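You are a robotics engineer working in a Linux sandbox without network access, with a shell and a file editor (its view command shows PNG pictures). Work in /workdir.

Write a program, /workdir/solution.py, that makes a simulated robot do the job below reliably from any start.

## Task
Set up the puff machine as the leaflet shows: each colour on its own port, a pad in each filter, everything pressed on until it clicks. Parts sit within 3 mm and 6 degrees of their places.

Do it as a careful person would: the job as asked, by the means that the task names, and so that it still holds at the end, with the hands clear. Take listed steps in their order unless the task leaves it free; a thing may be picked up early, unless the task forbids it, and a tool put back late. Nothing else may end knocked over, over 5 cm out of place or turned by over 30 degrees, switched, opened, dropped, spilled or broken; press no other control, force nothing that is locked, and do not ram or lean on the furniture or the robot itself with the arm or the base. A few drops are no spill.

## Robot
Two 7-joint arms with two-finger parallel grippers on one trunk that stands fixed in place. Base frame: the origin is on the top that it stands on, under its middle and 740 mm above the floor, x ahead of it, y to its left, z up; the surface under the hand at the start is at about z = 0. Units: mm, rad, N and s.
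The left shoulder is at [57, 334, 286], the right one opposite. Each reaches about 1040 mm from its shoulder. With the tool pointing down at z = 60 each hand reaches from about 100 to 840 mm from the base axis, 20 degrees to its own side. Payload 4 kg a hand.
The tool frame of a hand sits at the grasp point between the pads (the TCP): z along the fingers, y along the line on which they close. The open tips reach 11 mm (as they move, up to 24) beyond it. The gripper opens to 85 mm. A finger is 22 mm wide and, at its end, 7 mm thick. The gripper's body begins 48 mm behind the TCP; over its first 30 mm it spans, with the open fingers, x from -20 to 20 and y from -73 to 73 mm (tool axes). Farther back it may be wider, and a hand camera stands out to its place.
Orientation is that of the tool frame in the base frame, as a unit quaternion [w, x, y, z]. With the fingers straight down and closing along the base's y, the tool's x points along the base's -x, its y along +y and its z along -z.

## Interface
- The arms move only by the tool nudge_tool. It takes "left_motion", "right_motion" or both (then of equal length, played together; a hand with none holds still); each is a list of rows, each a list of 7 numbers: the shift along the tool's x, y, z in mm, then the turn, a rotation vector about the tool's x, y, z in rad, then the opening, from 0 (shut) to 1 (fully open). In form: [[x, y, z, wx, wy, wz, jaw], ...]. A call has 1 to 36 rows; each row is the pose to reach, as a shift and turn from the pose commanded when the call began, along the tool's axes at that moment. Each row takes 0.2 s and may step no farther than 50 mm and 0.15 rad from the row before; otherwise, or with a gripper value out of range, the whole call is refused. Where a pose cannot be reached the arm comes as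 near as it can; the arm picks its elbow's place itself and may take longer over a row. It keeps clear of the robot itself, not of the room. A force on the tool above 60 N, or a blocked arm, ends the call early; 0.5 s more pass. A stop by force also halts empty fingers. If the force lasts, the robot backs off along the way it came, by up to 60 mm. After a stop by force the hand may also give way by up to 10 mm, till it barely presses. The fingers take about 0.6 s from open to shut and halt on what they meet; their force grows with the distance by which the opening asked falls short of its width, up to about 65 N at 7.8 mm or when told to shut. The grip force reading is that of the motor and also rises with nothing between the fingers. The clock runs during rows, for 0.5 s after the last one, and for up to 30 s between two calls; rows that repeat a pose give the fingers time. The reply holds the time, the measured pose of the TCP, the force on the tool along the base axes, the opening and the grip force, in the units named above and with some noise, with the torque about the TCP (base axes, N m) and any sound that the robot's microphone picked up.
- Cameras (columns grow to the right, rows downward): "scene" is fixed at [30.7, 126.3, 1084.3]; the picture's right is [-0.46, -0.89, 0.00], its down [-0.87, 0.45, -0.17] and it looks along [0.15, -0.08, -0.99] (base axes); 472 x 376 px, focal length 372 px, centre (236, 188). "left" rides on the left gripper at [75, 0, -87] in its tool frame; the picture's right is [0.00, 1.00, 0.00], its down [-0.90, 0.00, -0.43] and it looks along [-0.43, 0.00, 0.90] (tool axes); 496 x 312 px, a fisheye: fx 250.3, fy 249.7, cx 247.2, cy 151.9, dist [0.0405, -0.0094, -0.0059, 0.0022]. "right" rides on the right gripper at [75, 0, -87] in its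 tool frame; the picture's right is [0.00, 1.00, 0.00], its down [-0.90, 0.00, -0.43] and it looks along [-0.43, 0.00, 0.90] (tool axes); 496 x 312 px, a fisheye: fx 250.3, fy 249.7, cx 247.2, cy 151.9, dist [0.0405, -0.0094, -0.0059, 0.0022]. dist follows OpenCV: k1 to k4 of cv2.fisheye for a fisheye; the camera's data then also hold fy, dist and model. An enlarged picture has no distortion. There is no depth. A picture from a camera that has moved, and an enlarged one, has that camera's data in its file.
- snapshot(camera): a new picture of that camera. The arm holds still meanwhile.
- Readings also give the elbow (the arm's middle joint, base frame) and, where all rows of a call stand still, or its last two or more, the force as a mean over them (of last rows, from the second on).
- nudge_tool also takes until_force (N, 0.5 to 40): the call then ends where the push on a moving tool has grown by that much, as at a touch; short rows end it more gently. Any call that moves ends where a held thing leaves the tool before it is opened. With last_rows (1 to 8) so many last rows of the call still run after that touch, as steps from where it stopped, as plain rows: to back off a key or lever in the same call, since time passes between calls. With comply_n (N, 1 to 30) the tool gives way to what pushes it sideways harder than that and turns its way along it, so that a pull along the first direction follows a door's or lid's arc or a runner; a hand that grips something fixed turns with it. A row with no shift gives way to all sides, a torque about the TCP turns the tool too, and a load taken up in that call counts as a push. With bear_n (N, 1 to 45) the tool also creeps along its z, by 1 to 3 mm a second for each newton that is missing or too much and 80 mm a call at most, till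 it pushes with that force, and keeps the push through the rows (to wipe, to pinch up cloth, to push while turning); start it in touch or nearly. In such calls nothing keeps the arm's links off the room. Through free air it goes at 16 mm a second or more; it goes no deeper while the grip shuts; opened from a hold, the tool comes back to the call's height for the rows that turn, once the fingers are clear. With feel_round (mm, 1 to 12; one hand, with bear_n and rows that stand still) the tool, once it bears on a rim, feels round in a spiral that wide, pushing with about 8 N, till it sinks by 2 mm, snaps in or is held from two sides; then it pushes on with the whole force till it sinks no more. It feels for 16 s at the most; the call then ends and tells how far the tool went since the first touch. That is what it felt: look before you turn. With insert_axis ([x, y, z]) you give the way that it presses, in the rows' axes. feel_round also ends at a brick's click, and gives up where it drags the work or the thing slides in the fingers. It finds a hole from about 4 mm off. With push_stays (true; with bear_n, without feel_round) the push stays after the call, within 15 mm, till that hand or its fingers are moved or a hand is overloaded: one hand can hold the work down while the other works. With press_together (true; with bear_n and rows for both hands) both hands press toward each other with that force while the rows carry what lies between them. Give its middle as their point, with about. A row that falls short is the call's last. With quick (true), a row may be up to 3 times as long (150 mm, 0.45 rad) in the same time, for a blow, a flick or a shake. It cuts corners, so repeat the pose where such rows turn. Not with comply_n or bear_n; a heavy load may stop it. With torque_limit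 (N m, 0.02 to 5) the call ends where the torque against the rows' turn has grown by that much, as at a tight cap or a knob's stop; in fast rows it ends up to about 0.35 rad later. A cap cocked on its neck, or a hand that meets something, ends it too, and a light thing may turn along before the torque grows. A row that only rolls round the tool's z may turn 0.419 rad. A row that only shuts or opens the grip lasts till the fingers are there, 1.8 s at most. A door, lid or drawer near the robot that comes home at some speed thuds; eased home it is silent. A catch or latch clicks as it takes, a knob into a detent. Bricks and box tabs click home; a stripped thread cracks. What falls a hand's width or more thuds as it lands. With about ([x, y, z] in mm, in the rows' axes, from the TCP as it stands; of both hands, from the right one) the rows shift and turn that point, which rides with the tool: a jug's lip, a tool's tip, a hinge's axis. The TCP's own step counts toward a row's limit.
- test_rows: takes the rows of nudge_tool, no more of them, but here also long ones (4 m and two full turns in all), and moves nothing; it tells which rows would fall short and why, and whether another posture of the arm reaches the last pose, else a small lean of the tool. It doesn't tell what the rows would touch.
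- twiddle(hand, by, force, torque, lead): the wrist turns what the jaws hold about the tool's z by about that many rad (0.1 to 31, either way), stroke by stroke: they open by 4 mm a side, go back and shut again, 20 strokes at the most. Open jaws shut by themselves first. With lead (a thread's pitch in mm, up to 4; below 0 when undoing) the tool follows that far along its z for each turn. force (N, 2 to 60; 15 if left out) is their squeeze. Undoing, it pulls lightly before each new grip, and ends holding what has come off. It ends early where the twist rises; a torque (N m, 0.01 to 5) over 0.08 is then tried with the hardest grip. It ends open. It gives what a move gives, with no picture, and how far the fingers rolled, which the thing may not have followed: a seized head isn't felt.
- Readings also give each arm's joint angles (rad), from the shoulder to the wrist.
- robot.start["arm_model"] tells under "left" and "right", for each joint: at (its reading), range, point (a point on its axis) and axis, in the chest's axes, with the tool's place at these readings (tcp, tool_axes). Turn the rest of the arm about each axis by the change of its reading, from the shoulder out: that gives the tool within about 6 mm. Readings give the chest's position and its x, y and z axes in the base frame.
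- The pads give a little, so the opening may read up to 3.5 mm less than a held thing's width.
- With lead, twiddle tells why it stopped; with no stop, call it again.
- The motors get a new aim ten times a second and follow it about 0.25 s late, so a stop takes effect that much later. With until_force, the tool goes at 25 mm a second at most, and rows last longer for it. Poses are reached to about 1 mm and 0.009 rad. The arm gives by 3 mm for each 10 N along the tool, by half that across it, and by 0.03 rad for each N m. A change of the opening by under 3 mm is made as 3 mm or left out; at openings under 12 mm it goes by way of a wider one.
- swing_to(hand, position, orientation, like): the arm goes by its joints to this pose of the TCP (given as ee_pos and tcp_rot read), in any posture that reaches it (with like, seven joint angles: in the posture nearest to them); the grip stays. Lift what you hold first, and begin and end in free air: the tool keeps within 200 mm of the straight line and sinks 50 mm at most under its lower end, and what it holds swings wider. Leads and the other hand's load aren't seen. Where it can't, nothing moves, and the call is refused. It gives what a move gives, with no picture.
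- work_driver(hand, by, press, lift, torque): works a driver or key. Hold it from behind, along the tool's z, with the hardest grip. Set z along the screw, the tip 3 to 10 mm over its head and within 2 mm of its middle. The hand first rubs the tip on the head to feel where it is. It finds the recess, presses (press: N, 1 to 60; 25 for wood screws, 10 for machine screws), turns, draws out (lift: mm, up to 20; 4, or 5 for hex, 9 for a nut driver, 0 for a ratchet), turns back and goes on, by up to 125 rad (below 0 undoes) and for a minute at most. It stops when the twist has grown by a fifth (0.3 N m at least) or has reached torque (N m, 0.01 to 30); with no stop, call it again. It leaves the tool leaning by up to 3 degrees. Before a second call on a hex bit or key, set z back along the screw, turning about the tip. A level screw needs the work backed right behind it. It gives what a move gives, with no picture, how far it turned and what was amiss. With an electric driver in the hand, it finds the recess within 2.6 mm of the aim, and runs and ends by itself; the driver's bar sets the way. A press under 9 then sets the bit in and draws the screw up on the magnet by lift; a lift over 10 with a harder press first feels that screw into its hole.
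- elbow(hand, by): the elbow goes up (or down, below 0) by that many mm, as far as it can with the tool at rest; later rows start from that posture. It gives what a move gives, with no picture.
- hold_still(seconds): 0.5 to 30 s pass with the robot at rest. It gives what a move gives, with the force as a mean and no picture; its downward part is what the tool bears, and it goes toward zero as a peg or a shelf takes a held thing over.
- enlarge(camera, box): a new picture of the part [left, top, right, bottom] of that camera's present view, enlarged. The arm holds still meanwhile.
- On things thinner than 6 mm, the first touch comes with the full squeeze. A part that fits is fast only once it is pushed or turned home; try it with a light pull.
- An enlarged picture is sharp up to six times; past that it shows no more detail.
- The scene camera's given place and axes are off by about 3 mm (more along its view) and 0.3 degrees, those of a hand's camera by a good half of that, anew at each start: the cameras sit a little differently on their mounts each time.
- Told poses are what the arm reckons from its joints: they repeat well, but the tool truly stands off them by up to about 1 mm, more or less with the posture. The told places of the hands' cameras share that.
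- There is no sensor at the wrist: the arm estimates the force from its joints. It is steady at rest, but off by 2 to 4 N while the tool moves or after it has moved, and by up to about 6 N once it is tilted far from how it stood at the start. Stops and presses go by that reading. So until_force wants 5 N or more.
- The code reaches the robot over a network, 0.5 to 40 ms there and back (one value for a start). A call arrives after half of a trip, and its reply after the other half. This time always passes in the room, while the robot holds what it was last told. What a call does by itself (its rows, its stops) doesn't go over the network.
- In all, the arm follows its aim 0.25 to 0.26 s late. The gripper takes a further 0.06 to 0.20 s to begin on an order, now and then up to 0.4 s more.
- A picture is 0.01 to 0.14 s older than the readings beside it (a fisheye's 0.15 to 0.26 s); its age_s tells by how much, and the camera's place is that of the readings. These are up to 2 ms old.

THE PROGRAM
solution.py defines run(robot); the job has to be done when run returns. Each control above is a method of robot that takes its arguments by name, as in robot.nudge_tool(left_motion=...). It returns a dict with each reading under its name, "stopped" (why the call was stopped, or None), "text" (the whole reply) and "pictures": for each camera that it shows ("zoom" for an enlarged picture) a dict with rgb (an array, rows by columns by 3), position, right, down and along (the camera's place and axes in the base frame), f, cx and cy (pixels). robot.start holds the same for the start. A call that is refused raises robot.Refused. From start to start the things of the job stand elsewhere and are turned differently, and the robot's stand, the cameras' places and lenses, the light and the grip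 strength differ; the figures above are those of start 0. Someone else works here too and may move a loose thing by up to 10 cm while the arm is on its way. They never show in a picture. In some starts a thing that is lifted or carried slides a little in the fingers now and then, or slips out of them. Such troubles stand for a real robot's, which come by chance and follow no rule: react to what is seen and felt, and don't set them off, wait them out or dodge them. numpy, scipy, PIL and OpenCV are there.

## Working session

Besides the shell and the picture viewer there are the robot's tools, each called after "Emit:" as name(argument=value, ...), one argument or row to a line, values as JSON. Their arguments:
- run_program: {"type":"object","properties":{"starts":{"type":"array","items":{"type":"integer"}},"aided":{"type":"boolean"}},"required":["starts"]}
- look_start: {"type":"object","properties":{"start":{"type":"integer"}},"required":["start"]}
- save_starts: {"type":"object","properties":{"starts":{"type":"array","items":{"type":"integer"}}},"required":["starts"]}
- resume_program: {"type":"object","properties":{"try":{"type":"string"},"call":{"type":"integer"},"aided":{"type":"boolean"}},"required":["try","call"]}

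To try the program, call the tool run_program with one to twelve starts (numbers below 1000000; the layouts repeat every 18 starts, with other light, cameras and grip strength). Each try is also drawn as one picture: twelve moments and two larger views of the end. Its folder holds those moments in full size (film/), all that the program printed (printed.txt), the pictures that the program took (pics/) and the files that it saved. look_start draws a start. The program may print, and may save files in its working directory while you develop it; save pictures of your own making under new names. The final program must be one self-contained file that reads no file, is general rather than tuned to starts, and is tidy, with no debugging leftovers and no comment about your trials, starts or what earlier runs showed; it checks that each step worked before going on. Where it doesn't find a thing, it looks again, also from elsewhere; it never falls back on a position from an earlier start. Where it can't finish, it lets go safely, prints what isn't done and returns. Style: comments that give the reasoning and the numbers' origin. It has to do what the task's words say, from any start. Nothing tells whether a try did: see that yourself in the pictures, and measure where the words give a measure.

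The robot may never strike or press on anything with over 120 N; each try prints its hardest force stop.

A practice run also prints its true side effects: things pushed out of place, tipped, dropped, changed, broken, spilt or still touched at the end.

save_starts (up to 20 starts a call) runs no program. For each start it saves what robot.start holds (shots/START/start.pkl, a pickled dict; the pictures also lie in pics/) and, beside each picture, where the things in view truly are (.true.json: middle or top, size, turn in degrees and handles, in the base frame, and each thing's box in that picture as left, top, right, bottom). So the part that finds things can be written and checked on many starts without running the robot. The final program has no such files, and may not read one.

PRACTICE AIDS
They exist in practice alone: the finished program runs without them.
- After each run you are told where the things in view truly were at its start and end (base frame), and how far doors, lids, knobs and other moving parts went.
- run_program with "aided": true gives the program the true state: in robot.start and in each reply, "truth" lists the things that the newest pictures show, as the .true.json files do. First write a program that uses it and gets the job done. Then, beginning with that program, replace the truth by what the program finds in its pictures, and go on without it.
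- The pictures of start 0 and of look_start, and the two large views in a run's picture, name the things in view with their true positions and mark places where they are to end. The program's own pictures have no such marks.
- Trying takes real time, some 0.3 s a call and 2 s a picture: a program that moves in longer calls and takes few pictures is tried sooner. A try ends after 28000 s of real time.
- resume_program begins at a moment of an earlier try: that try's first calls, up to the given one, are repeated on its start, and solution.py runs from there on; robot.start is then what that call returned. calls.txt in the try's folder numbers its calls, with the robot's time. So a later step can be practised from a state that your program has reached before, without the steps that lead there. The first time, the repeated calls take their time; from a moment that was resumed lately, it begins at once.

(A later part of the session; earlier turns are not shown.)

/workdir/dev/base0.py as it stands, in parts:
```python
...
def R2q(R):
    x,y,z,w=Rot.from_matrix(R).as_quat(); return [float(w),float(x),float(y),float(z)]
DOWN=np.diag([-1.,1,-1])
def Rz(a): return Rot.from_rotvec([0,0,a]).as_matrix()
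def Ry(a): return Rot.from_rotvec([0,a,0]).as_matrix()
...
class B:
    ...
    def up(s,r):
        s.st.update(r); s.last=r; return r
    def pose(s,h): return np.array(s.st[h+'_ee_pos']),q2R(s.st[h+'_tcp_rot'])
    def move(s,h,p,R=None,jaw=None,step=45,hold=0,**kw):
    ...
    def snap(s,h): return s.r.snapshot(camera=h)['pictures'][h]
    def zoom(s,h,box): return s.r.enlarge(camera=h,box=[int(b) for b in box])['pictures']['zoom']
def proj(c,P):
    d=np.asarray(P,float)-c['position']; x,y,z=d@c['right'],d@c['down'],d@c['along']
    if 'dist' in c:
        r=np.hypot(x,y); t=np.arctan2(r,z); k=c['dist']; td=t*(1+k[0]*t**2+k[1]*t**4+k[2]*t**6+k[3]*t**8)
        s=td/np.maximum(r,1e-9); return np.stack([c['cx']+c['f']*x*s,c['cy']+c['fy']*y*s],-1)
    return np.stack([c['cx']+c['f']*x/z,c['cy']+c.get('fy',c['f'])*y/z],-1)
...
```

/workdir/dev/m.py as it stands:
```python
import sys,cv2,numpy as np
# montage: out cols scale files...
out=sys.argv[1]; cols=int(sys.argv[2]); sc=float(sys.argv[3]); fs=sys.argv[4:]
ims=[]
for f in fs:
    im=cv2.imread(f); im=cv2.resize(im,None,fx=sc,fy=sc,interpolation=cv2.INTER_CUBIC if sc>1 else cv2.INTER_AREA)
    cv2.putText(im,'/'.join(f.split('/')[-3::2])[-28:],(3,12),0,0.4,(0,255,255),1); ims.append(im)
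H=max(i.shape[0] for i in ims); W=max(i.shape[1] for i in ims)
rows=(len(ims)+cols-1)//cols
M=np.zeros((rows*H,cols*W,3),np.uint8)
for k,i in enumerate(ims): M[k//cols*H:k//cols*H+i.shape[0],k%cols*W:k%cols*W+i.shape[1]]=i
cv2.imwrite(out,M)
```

```bash
cd /workdir; cat > dev/k0.py <<'E'
import numpy as np,pickle
from scipy.spatial.transform import Rotation as Rot
np.set_printoptions(precision=3,suppress=True)
for s in (0,2,13):
  d=pickle.load(open(f'shots/{s}/start.pkl','rb'))
  for h in ('left','right'):
    m=d['arm_model'][h]
    P=np.array(m['point']);A=np.array(m['axis']);tcp=np.array(m['tcp']);T=np.array(m['tool_axes']).T
    q=-np.array(m['at'])
    for i in range(7):
        R=Rot.from_rotvec(A[i]/np.linalg.norm(A[i])*q[i]).as_matrix()
        P[i+1:]=(P[i+1:]-P[i])@R.T+P[i]; A[i+1:]=A[i+1:]@R.T; tcp=R@(tcp-P[i])+P[i]; T=R@T
    if s==0: print(h); print(np.hstack([P,A])); 
    print(tcp,T.ravel(), m['range'][3], d['chest axes'])
E
python3 dev/k0.py; python3 dev/m.py dev/a.png 3 1 $(ls runs/004_start0/pics/*zoom*.png)
```

```text
left
[[  60.     330.    -128.3      0.       0.      -1.   ]
 [  59.995  335.341   -0.       0.       1.       0.   ]
 [  59.985  341.769  210.365    0.       0.       1.   ]
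 [  59.963  335.386  420.81     0.       1.      -0.   ]
 [  59.94   329.013  629.31    -0.       0.       1.   ]
 [  60.014  328.909  735.238    0.       1.      -0.   ]
 [  60.003  328.68   902.638   -0.       0.       1.   ]]
[  60.     328.648 1044.738] [-1. -0. -0.  0. -1.  0. -0.  0.  1.] [0.03491, 2.53073] [[1.0, 0.0, 0.0], [0.0, 1.0, 0.0], [0.0, 0.0, 1.0]]
right
[[  60.    -330.    -128.3      0.       0.       1.   ]
 [  60.046 -335.353   -0.      -0.       1.       0.   ]
 [  59.988 -341.725  210.358   -0.       0.      -1.   ]
 [  59.95  -335.393  420.798   -0.       1.      -0.   ]
 [  60.006 -329.043  629.282   -0.      -0.      -1.   ]
 [  60.012 -328.846  735.24    -0.       1.       0.   ]
 [  60.041 -328.688  902.64    -0.       0.      -1.   ]]
[  60.015 -328.694 1044.74 ] [-1.  0.  0. -0. -1. -0.  0. -0.  1.] [0.03491, 2.53073] [[1.0, 0.0, 0.0], [0.0, 1.0, 0.0], [0.0, 0.0, 1.0]]
[  60.115  328.714 1044.635] [-1. -0.  0.  0. -1. -0.  0. -0.  1.] [0.03491, 2.53073] [[1.0, 0.0, 0.0], [0.0, 1.0, 0.0], [0.0, 0.0, 1.0]]
[  59.994 -328.643 1044.624] [-1. -0. -0.  0. -1.  0. -0.  0.  1.] [0.03491, 2.53073] [[1.0, 0.0, 0.0], [0.0, 1.0, 0.0], [0.0, 0.0, 1.0]]
[  59.876  328.725 1044.621] [-1. -0. -0.  0. -1.  0. -0.  0.  1.] [0.03491, 2.53073] [[1.0, 0.0, 0.0], [0.0, 1.0, 0.0], [0.0, 0.0, 1.0]]
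[  60.042 -328.639 1044.696] [-1.  0. -0. -0. -1. -0. -0. -0.  1.] [0.03491, 2.53073] [[1.0, 0.0, 0.0], [0.0, 1.0, 0.0], [0.0, 0.0, 1.0]]
```

View /workdir/dev/a.png

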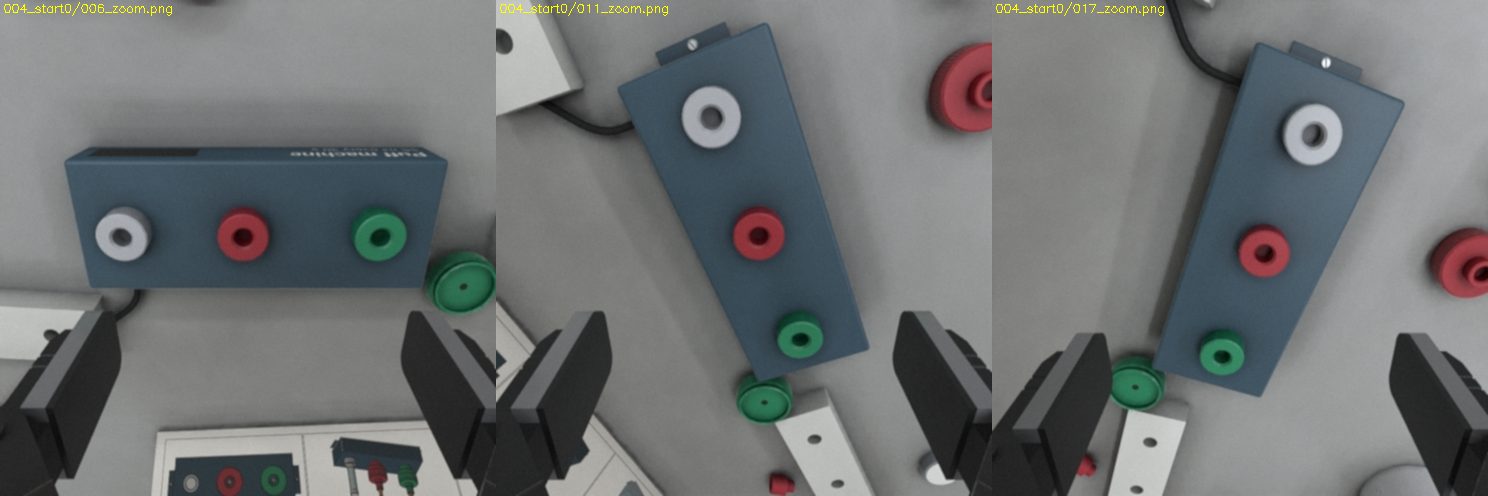

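```bash
cd /workdir; cat >> dev/base0.py <<'E'
SG={'left':np.array([-1,1,1,1,1,1,1.]),'right':np.array([1,1,-1,1,-1,1,-1.])}
SH={'left':np.array([60,330,285.8]),'right':np.array([60,-330,285.8])}
L1,L2,L3=420.8,314.4,309.5
def ik(h,p,R,psi=0.):
    W=np.array(p)-L3*R[:,2]-SH[h]; d=np.linalg.norm(W)
    c=(d*d-L1*L1-L2*L2)/(2*L1*L2); t4=np.arccos(np.clip(c,-1,1))
    u=W/d; az=np.arctan2(W[1],W[0]); el=np.arctan2(np.hypot(W[0],W[1]),W[2])
    a=np.arctan2(L2*np.sin(t4),L1+L2*np.cos(t4))
    R3=Rot.from_rotvec(u*psi).as_matrix()@Rz(az)@Ry(el-a)
    def zyz(M,ref):
        b=np.arccos(np.clip(M[2,2],-1,1)); s=[]
        for sg in (1,-1):
            s.append([np.arctan2(sg*M[1,2],sg*M[0,2]),sg*b,np.arctan2(sg*M[2,1],-sg*M[2,0])])
        return s
    A=min(zyz(R3,0),key=lambda s:abs(s[2]))
    Bq=min(zyz((R3@Ry(t4)).T@R@np.diag([-1,-1,1.]),0),key=lambda s:abs(s[0]))
    return np.array([*A,t4,*Bq])*SG[h],c
def swing(b,h,p,R):
    q,c=ik(h,p,R)
    try:
        r=b.up(b.r.swing_to(hand=h,position=[float(x) for x in p],orientation=R2q(R),like=[float(x) for x in q]))
    except b.r.Refused as e:
        print('REFUSED',e,q.round(2)); return False
    print('swing',q.round(2),np.round(r[h+'_joint angles'],2),r['stopped'],r['clock']); return True
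def look(b,h,P,yaw,pitch,dist,half=40,safe=200):
    R=Rz(yaw)@Ry(pitch)@DOWN
    al=np.array([-0.4317,0,0.902]); P=np.array(P,float)
    p=P-R@(np.array([75,0,-87])+al*dist)
    if not swing(b,h,[p[0],p[1],max(p[2],safe)],R): return None
    b.move(h,p,R)
    print('look',P,p.round(),'err',(b.pose(h)[0]-p).round(1),b.st[h+'_joint angles'])
    c=b.snap(h); u=proj(c,P); u=np.clip(u,half,[496-half,312-half])
    z=b.zoom(h,[u[0]-half,u[1]-half,u[0]+half,u[1]+half])
    st={k:v for k,v in b.st.items() if k.startswith(h)}
    b.move(h,[p[0],p[1],max(p[2],safe)],R)
    return (P,c,z,st)
E
cat dev/base0.py > solution.py; cat >> solution.py <<'E'
def run(robot):
    b=B(robot); out=[]
    b.move('left',[300,560,330],DOWN)
    P=[325,100,50]
    for yaw in (0,-1.5,-3.0,-4.5): out.append(look(b,'right',P,yaw,0,250,half=125))
    out.append(look(b,'right',P,0,-0.7,250,half=125))
    out.append(look(b,'right',[155,64,15],-3,0,190,half=45))
    out.append(look(b,'right',[146,-19,15],-3.3,-0.8,200,half=45))
    out.append(look(b,'right',[214,-291,15],-3.3,-0.8,200,half=45))
    out.append(look(b,'right',[404,-200,60],-3.1,-0.6,260,half=70,safe=220))
    out.append(look(b,'right',[410,-134,24],-3.1,0,300,half=110,safe=220))
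    pickle.dump(out,open('out.pkl','wb'))
    swing(b,'right',[400,-50,250],Rz(0)@DOWN)
    swing(b,'left',[400,230,300],Rz(-1.57)@Ry(-1.1)@DOWN)
    o=[]
    def side():
        c=b.snap('left'); p,R=b.pose('right'); u=proj(c,p+R@[0,0,-90]); print(u); u=np.clip(u,110,[496-110,312-110])
        z=b.zoom('left',[u[0]-110,u[1]-110,u[0]+110,u[1]+110]); o.append((c,z,p,R,b.st['right_finger_gap']))
    side()
    b.move('right',[400,-50,250],Rz(-1.57)@DOWN); side()
    b.move('right',[400,-50,250],Rz(-1.57)@DOWN,jaw=0.3,hold=5); side()
    pickle.dump(o,open('grip.pkl','wb'))
E
```

```text
(no output)
```

Emit:
run_program(
  starts=[0],
  aided=true,
)

```text
start 0: the program ran to its end; ended at 91 s after 61 calls; force stops 0; side effects: none; picture: runs/005_start0/film.png
truly, at the start (base frame, mm): filter pad middle [234.0, 426.0, 7.0], turned 8.0 degrees; filter pad middle [345.0, -349.0, 7.0], turned 5.0 degrees; green filter cup middle [369.0, 257.0, 15.0], turned 35.0 degrees; green filter cover middle [146.0, -19.0, 15.0], turned -99.0 degrees; green seal middle [419.0, -344.0, 10.0], turned 125.0 degrees; green e-cigarette middle [336.0, 433.0, 56.0], turned -87.0 degrees; red filter cup middle [214.0, -291.0, 15.0], turned 24.0 degrees; red filter cover middle [155.0, 64.0, 15.0], turned -119.0 degrees; red seal middle [396.0, 390.0, 9.0], turned -121.0 degrees; red e-cigarette middle [407.0, -179.0, 56.0], turned -94.0 degrees; flow tube middle [404.0, -223.0, 58.0], turned -94.0 degrees; puff machine leaflet middle [631.0, 219.0, 133.0], turned -86.0 degrees; parts block middle [410.0, -134.0, 12.0], turned -94.0 degrees; parts block middle [338.0, 388.0, 12.0], turned -87.0 degrees
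truly, at the end (base frame, mm): filter pad middle [234.0, 426.0, 7.0], turned 8.0 degrees; filter pad middle [345.0, -349.0, 7.0], turned 5.0 degrees; green filter cup middle [369.0, 257.0, 15.0], turned 35.0 degrees; green filter cover middle [146.0, -19.0, 15.0], turned -99.0 degrees; green seal middle [419.0, -344.0, 10.0], turned 125.0 degrees; green e-cigarette middle [336.0, 433.0, 56.0], turned -87.0 degrees; red filter cup middle [214.0, -291.0, 15.0], turned 24.0 degrees; red filter cover middle [155.0, 64.0, 15.0], turned -119.0 degrees; red seal middle [396.0, 390.0, 9.0], turned -121.0 degrees; red e-cigarette middle [407.0, -179.0, 56.0], turned -94.0 degrees; flow tube middle [404.0, -223.0, 58.0], turned -94.0 degrees; parts block middle [410.0, -134.0, 12.0], turned -94.0 degrees; puff machine leaflet middle [631.0, 219.0, 133.0], turned -86.0 degrees; parts block middle [338.0, 388.0, 12.0], turned -87.0 degrees
swing [ 1.08  0.52 -0.    1.52 -0.    1.1   2.07] [ 1.03  0.52 -0.06  1.52  0.03  1.1   2.04] None 4.1
look [325. 100.  50.] [292. 100. 188.] err [ 1.  -0.3  0.5] [1.031, 0.532, -0.061, 1.538, 0.035, 1.073, 2.04]
swing [ 1.05  0.61 -0.    1.35 -0.    1.18  0.59] [ 1.05  0.61  0.    1.35 -0.    1.18  0.59] None 10.6
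look [325. 100.  50.] [323. 133. 188.] err [-0.2  0.1  0.2] [1.054, 0.621, -0.002, 1.377, 0.005, 1.141, 0.592]
swing [ 0.97  0.6  -0.    1.37 -0.    1.17 -0.83] [ 0.97  0.6   0.01  1.38 -0.01  1.17 -0.82] None 16.9
look [325. 100.  50.] [358. 105. 189.] err [ 0.7 -0.9  0.4] [0.974, 0.611, 0.012, 1.395, -0.007, 1.136, -0.819]
swing [ 0.97  0.5  -0.    1.55 -0.    1.09 -2.33] [ 0.98  0.5   0.02  1.55 -0.01  1.09 -2.32] None 23.5
look [325. 100.  50.] [332.  68. 188.] err [ 0.2 -0.   0.3] [0.976, 0.515, 0.016, 1.567, -0.016, 1.059, -2.313]
swing [ 1.68  0.51 -0.    1.82  0.81  1.08  0.96] [ 1.64  0.51 -0.06  1.82  0.84  1.09  0.93] None 35.2
look [325. 100.  50.] [211. 100. 135.] err [ 0.1 -0.5 -0.2] [1.674, 0.63, -0.01, 1.881, 0.904, 0.962, 0.801]
swing [ 1.32  0.35 -0.    1.8  -0.    0.99 -1.18] [ 1.34  0.35  0.03  1.8  -0.    0.99 -1.17] None 44.0
look [155.  64.  15.] [162.  65.  99.] err [-1.2  0.1  0.1] [1.321, 0.518, 0.012, 1.93, -0.017, 0.698, -1.155]
swing [ 0.61  0.6  -0.    1.74 -0.52  1.46 -0.53] [ 0.6   0.59 -0.01  1.75 -0.52  1.45 -0.53] None 49.1
look [146. -19.  15.] [220. -31.  72.] err [ 0.  -0.5 -0.7] [0.585, 0.852, -0.028, 1.805, -0.548, 1.183, -0.372]
swing [-0.02  0.57 -0.    1.8  -0.1   1.57 -0.1 ] [-0.02  0.57 -0.    1.8  -0.1   1.57 -0.1 ] None 54.0
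look [ 214. -291.   15.] [ 288. -303.   72.] err [-0.7  0.   0.3] [-0.023, 0.833, -0.002, 1.859, -0.105, 1.255, -0.061]
swing [ 0.22  0.94 -0.    0.82 -0.11  1.97 -0.19] [ 0.22  0.94 -0.01  0.82 -0.1   1.97 -0.19] None 59.5
look [ 404. -200.   60.] [ 518. -195.  161.] err [-0.4  0.4  0.5] [0.209, 0.986, -0.014, 0.915, -0.103, 1.833, -0.178]
swing [ 0.46  0.41 -0.    1.62 -0.    1.1  -0.41] [ 0.45  0.42 -0.    1.62  0.    1.1  -0.41] None 64.8
look [ 410. -134.   24.] [ 464. -132.  208.] err [ 0.  -0.5 -0.5] [0.449, 0.429, -0.005, 1.646, 0.003, 1.068, -0.414]
swing [ 0.69  0.36 -0.    1.6  -0.    1.18  2.45] [ 0.64  0.36 -0.06  1.6   0.02  1.18  2.43] None 75.3
swing [-0.48  0.41  0.    1.98 -0.92  1.52 -0.65] [-0.49  0.41 -0.02  1.98 -0.91  1.51 -0.66] None 86.3
[247.28212438 201.55218485]
[247.70186208 201.24537808]
[247.82665987 200.92160292]
```

```bash
cd /workdir; R=$(ls -d runs/*|tail -1); python3 dev/m.py dev/a.png 4 1 $(ls $R/pics/*zoom*.png)
```

```text
(no output)
```

View /workdir/dev/a.png

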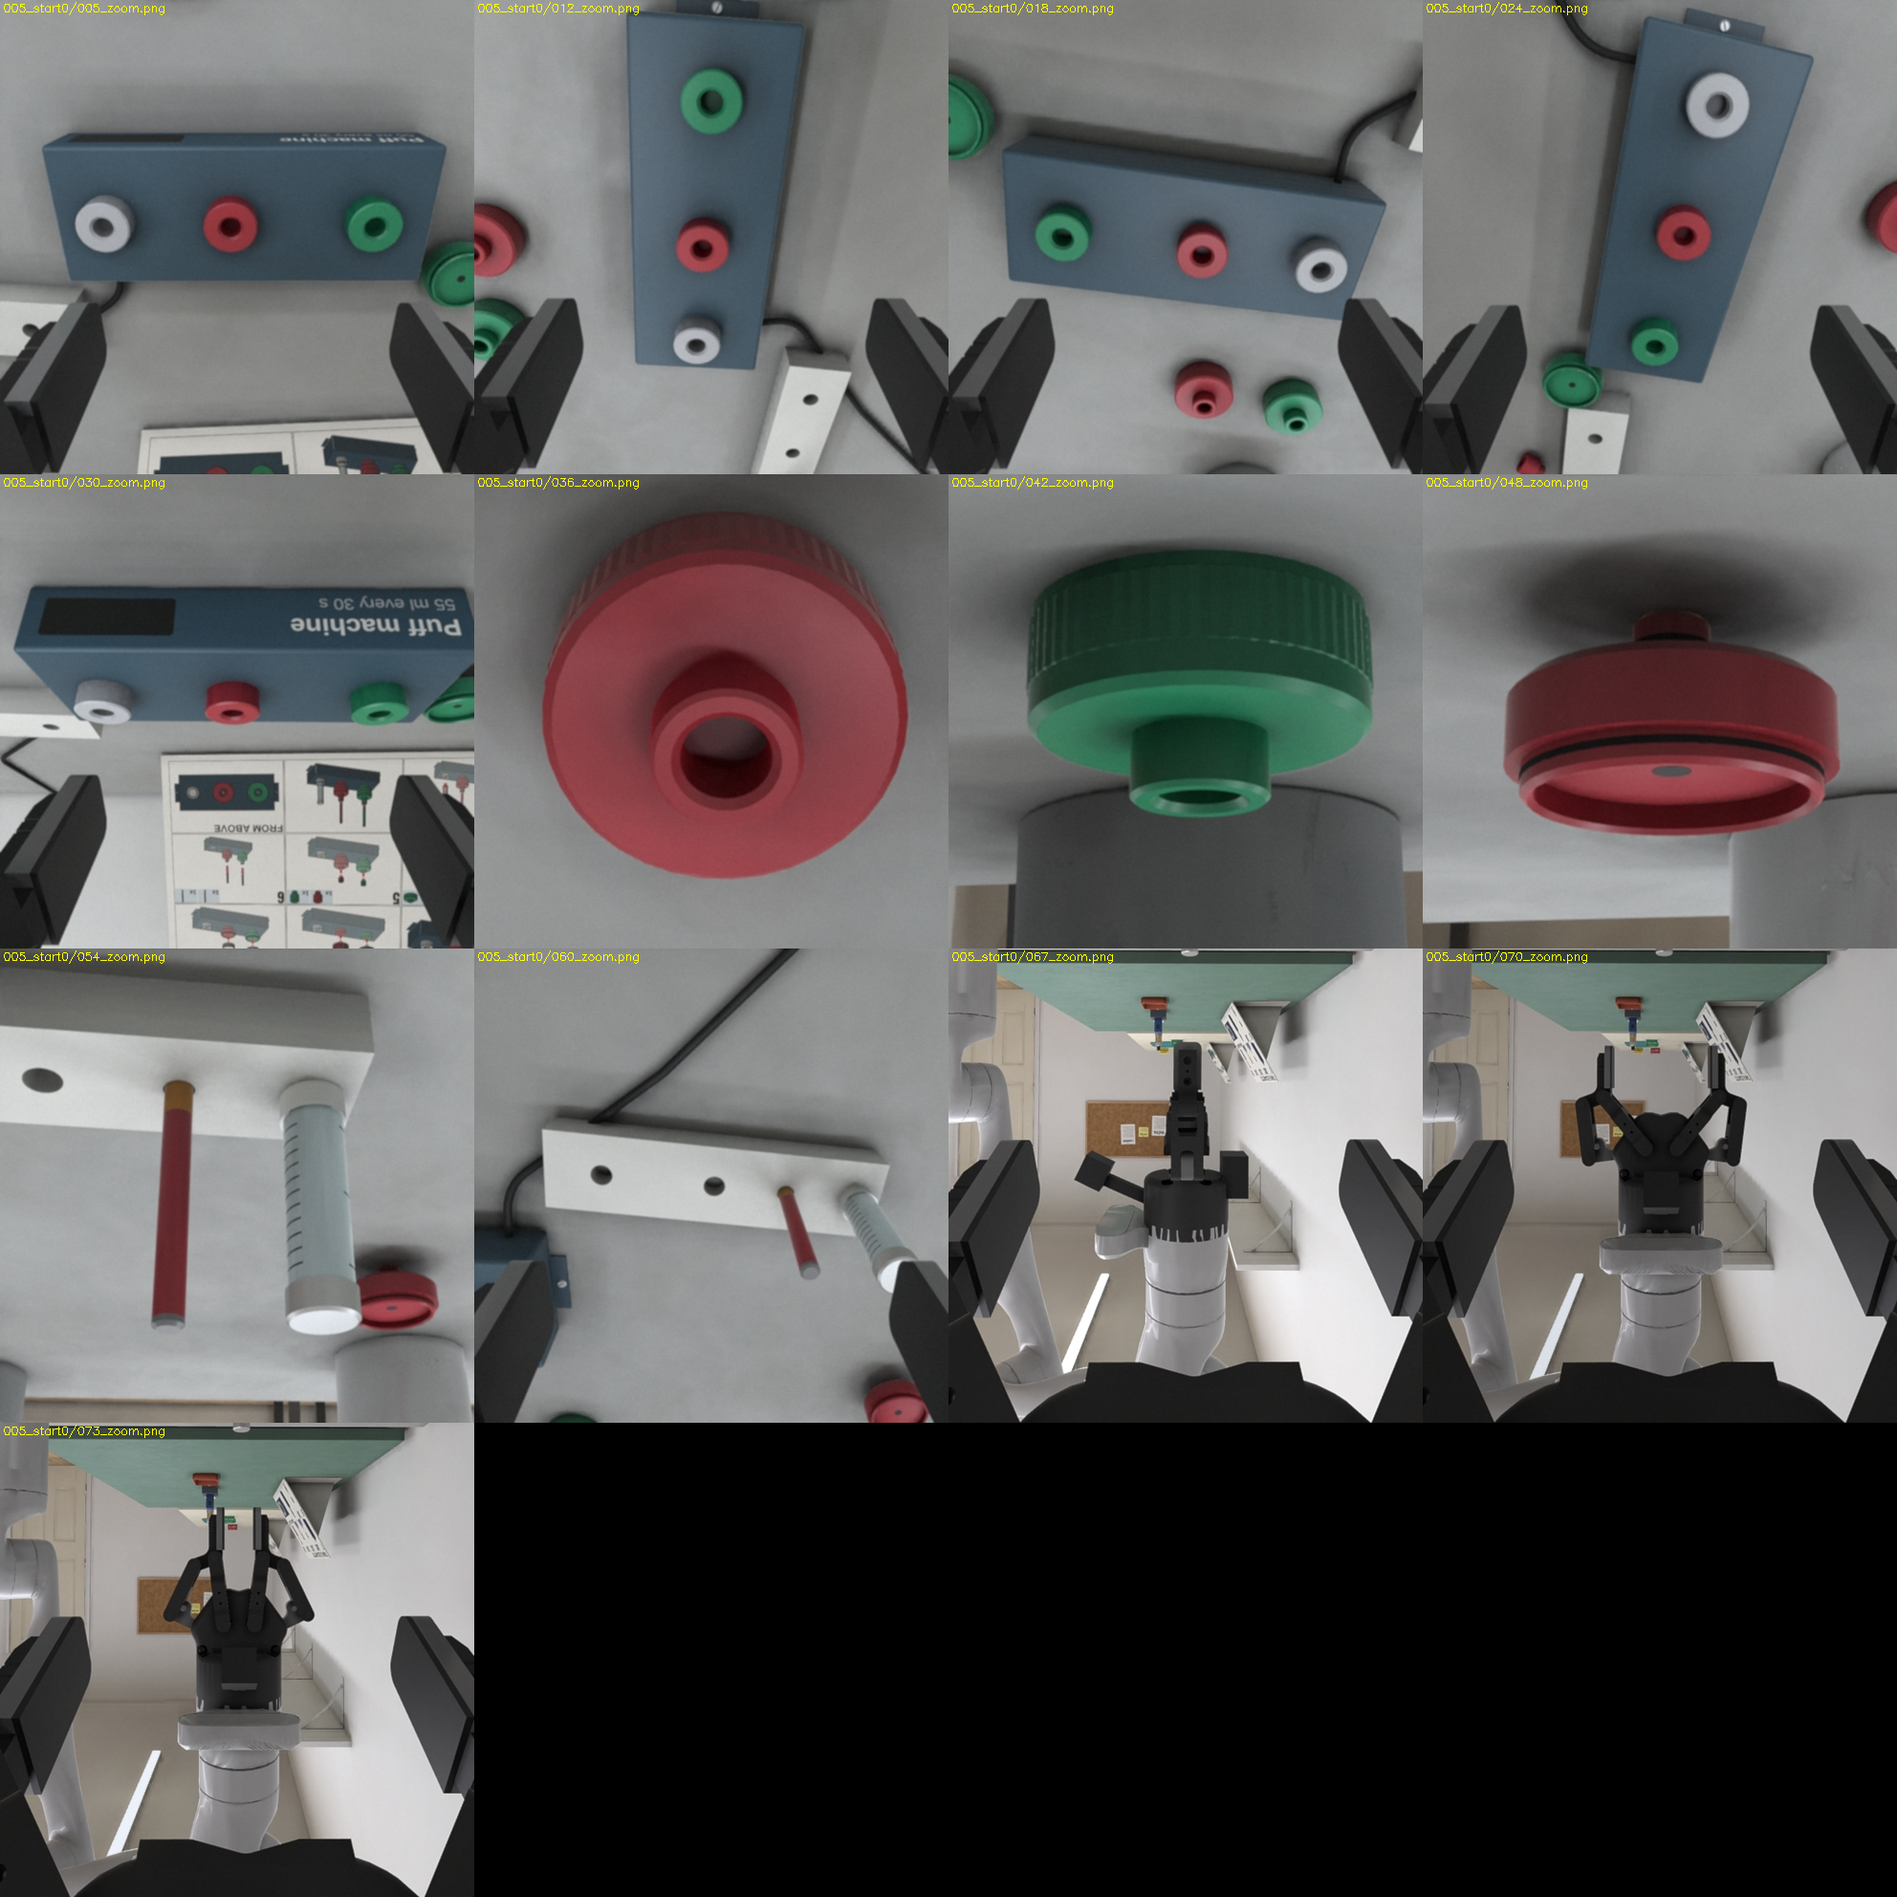

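```bash
cd /workdir; cat > dev/g1.py <<'E'
import sys; sys.path.insert(0,'dev')
from base0 import *
import cv2
def grid(c,O,U,V,ur,vr,sc,step):
    us=np.arange(ur[0],ur[1],1/sc); vs=np.arange(vr[1],vr[0],-1/sc)
    P=O+us[None,:,None]*U+vs[:,None,None]*V
    m=proj(c,P).astype(np.float32)-0.5
    im=cv2.remap(c['rgb'][:,:,::-1].copy(),m[...,0],m[...,1],cv2.INTER_CUBIC)
    im=(255*(im/255.)**0.65).astype(np.uint8)
    ov=im.copy()
    for u in range(int(np.ceil(ur[0]/step))*step,ur[1],step):
        x=int((u-ur[0])*sc); cv2.line(ov,(x,0),(x,im.shape[0]),(255,255,0),1); cv2.putText(im,str(u),(x,10),0,0.35,(0,255,255),1);cv2.putText(ov,str(u),(x,10),0,0.35,(0,255,255),1)
    for v in range(int(np.ceil(vr[0]/step))*step,vr[1],step):
        y=int((vr[1]-v)*sc); cv2.line(ov,(0,y),(im.shape[1],y),(255,255,0),1); cv2.putText(im,str(v),(0,y),0,0.35,(0,255,255),1);cv2.putText(ov,str(v),(0,y),0,0.35,(0,255,255),1)
    return cv2.addWeighted(im,0.7,ov,0.3,0)
def tile(ims,cols):
    H=max(i.shape[0] for i in ims); W=max(i.shape[1] for i in ims); rows=(len(ims)+cols-1)//cols
    M=np.zeros((rows*H,cols*W,3),np.uint8)
    for k,i in enumerate(ims): M[k//cols*H:k//cols*H+i.shape[0],k%cols*W:k%cols*W+i.shape[1]]=i
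    return M
Z=np.array([0,0,1.])
def side(c,P,ur,vr,sc,step):
    d=np.array(P,float)-c['position']; d[2]=0; d/=np.linalg.norm(d)
    return grid(c,np.array([P[0],P[1],0.]),np.cross(d,Z),Z,ur,vr,sc,step)
if __name__=='__main__':
    o=pickle.load(open('runs/005_start0/out.pkl','rb'))
    ims=[side(o[6][2],[146,-19],(-32,32),(-12,42),10,5),side(o[7][2],[214,-291],(-32,32),(-12,42),10,5),side(o[8][2],[405.5,-201],(-55,55),(10,115),5,10)]
    ims.append(grid(o[5][2],np.array([155,64,29.]),np.array([1,0,0.]),np.array([0,1,0.]),(-16,16),(-14,14),19,2))
    cv2.imwrite('dev/a.png',tile(ims,2))
    g=pickle.load(open('runs/005_start0/grip.pkl','rb')); ims=[]
    for k,(c,z,p,R,gap) in enumerate(g):
        print(gap)
        ims.append(grid(z,p,R[:,0] if k==0 else R[:,1],-R[:,2],(-100,110),(-35,230),3,10))
    cv2.imwrite('dev/b.png',tile(ims,3))
E
python3 dev/g1.py
```

```text
Traceback (most recent call last):
  File "/workdir/dev/g1.py", line 27, in <module>
    ims=[side(o[6][2],[146,-19],(-32,32),(-12,42),10,5),side(o[7][2],[214,-291],(-32,32),(-12,42),10,5),side(o[8][2],[405.5,-201],(-55,55),(10,115),5,10)]
         ~~~~^^^^^^^^^^^^^^^^^^^^^^^^^^^^^^^^^^^^^^^^^^
  File "/workdir/dev/g1.py", line 23, in side
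    d=np.array(P,float)-c['position']; d[2]=0; d/=np.linalg.norm(d)
      ~~~~~~~~~~~~~~~~~^~~~~~~~~~~~~~
ValueError: operands could not be broadcast together with shapes (2,) (3,) 
```

View /workdir/dev/a.png

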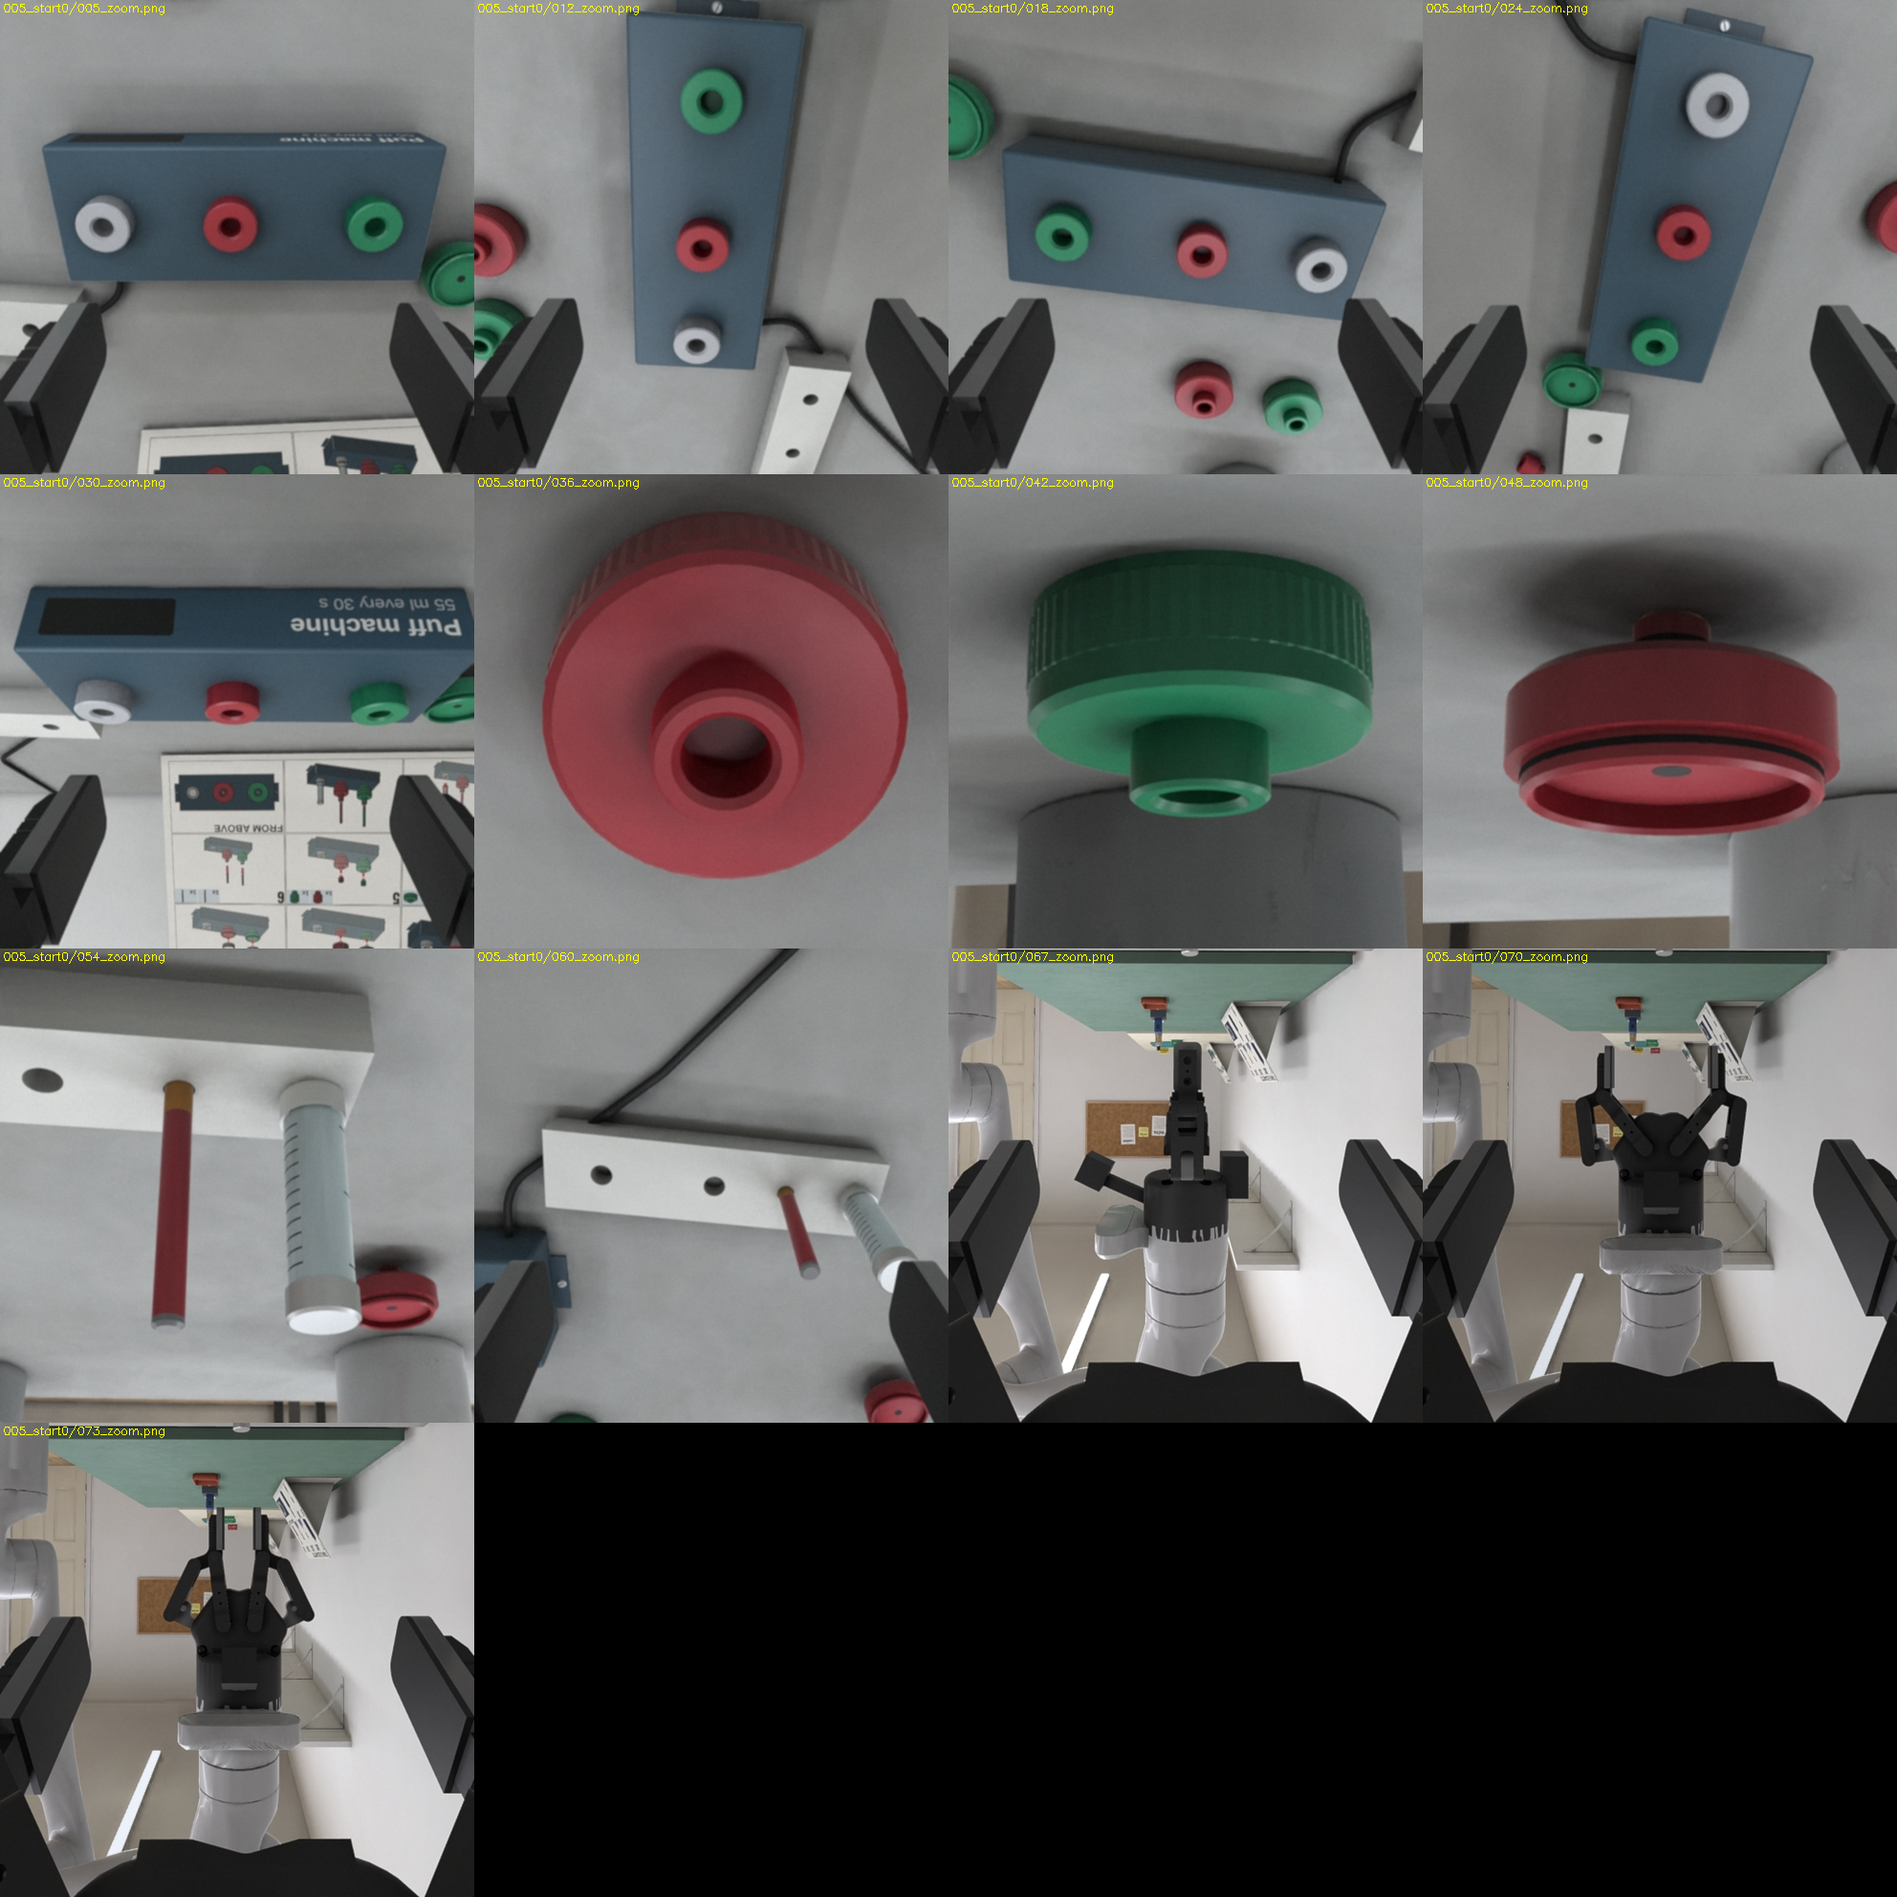

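View /workdir/dev/b.png

```text
The path /workdir/dev/b.png does not exist. Please provide a valid path.
```

```bash
cd /workdir; sed -i 's/d=np.array(P,float)-c/d=np.array([P[0],P[1],0.])-c/' dev/g1.py; rm dev/a.png; python3 dev/g1.py
```

```text
85.1
85.1
25.6
```

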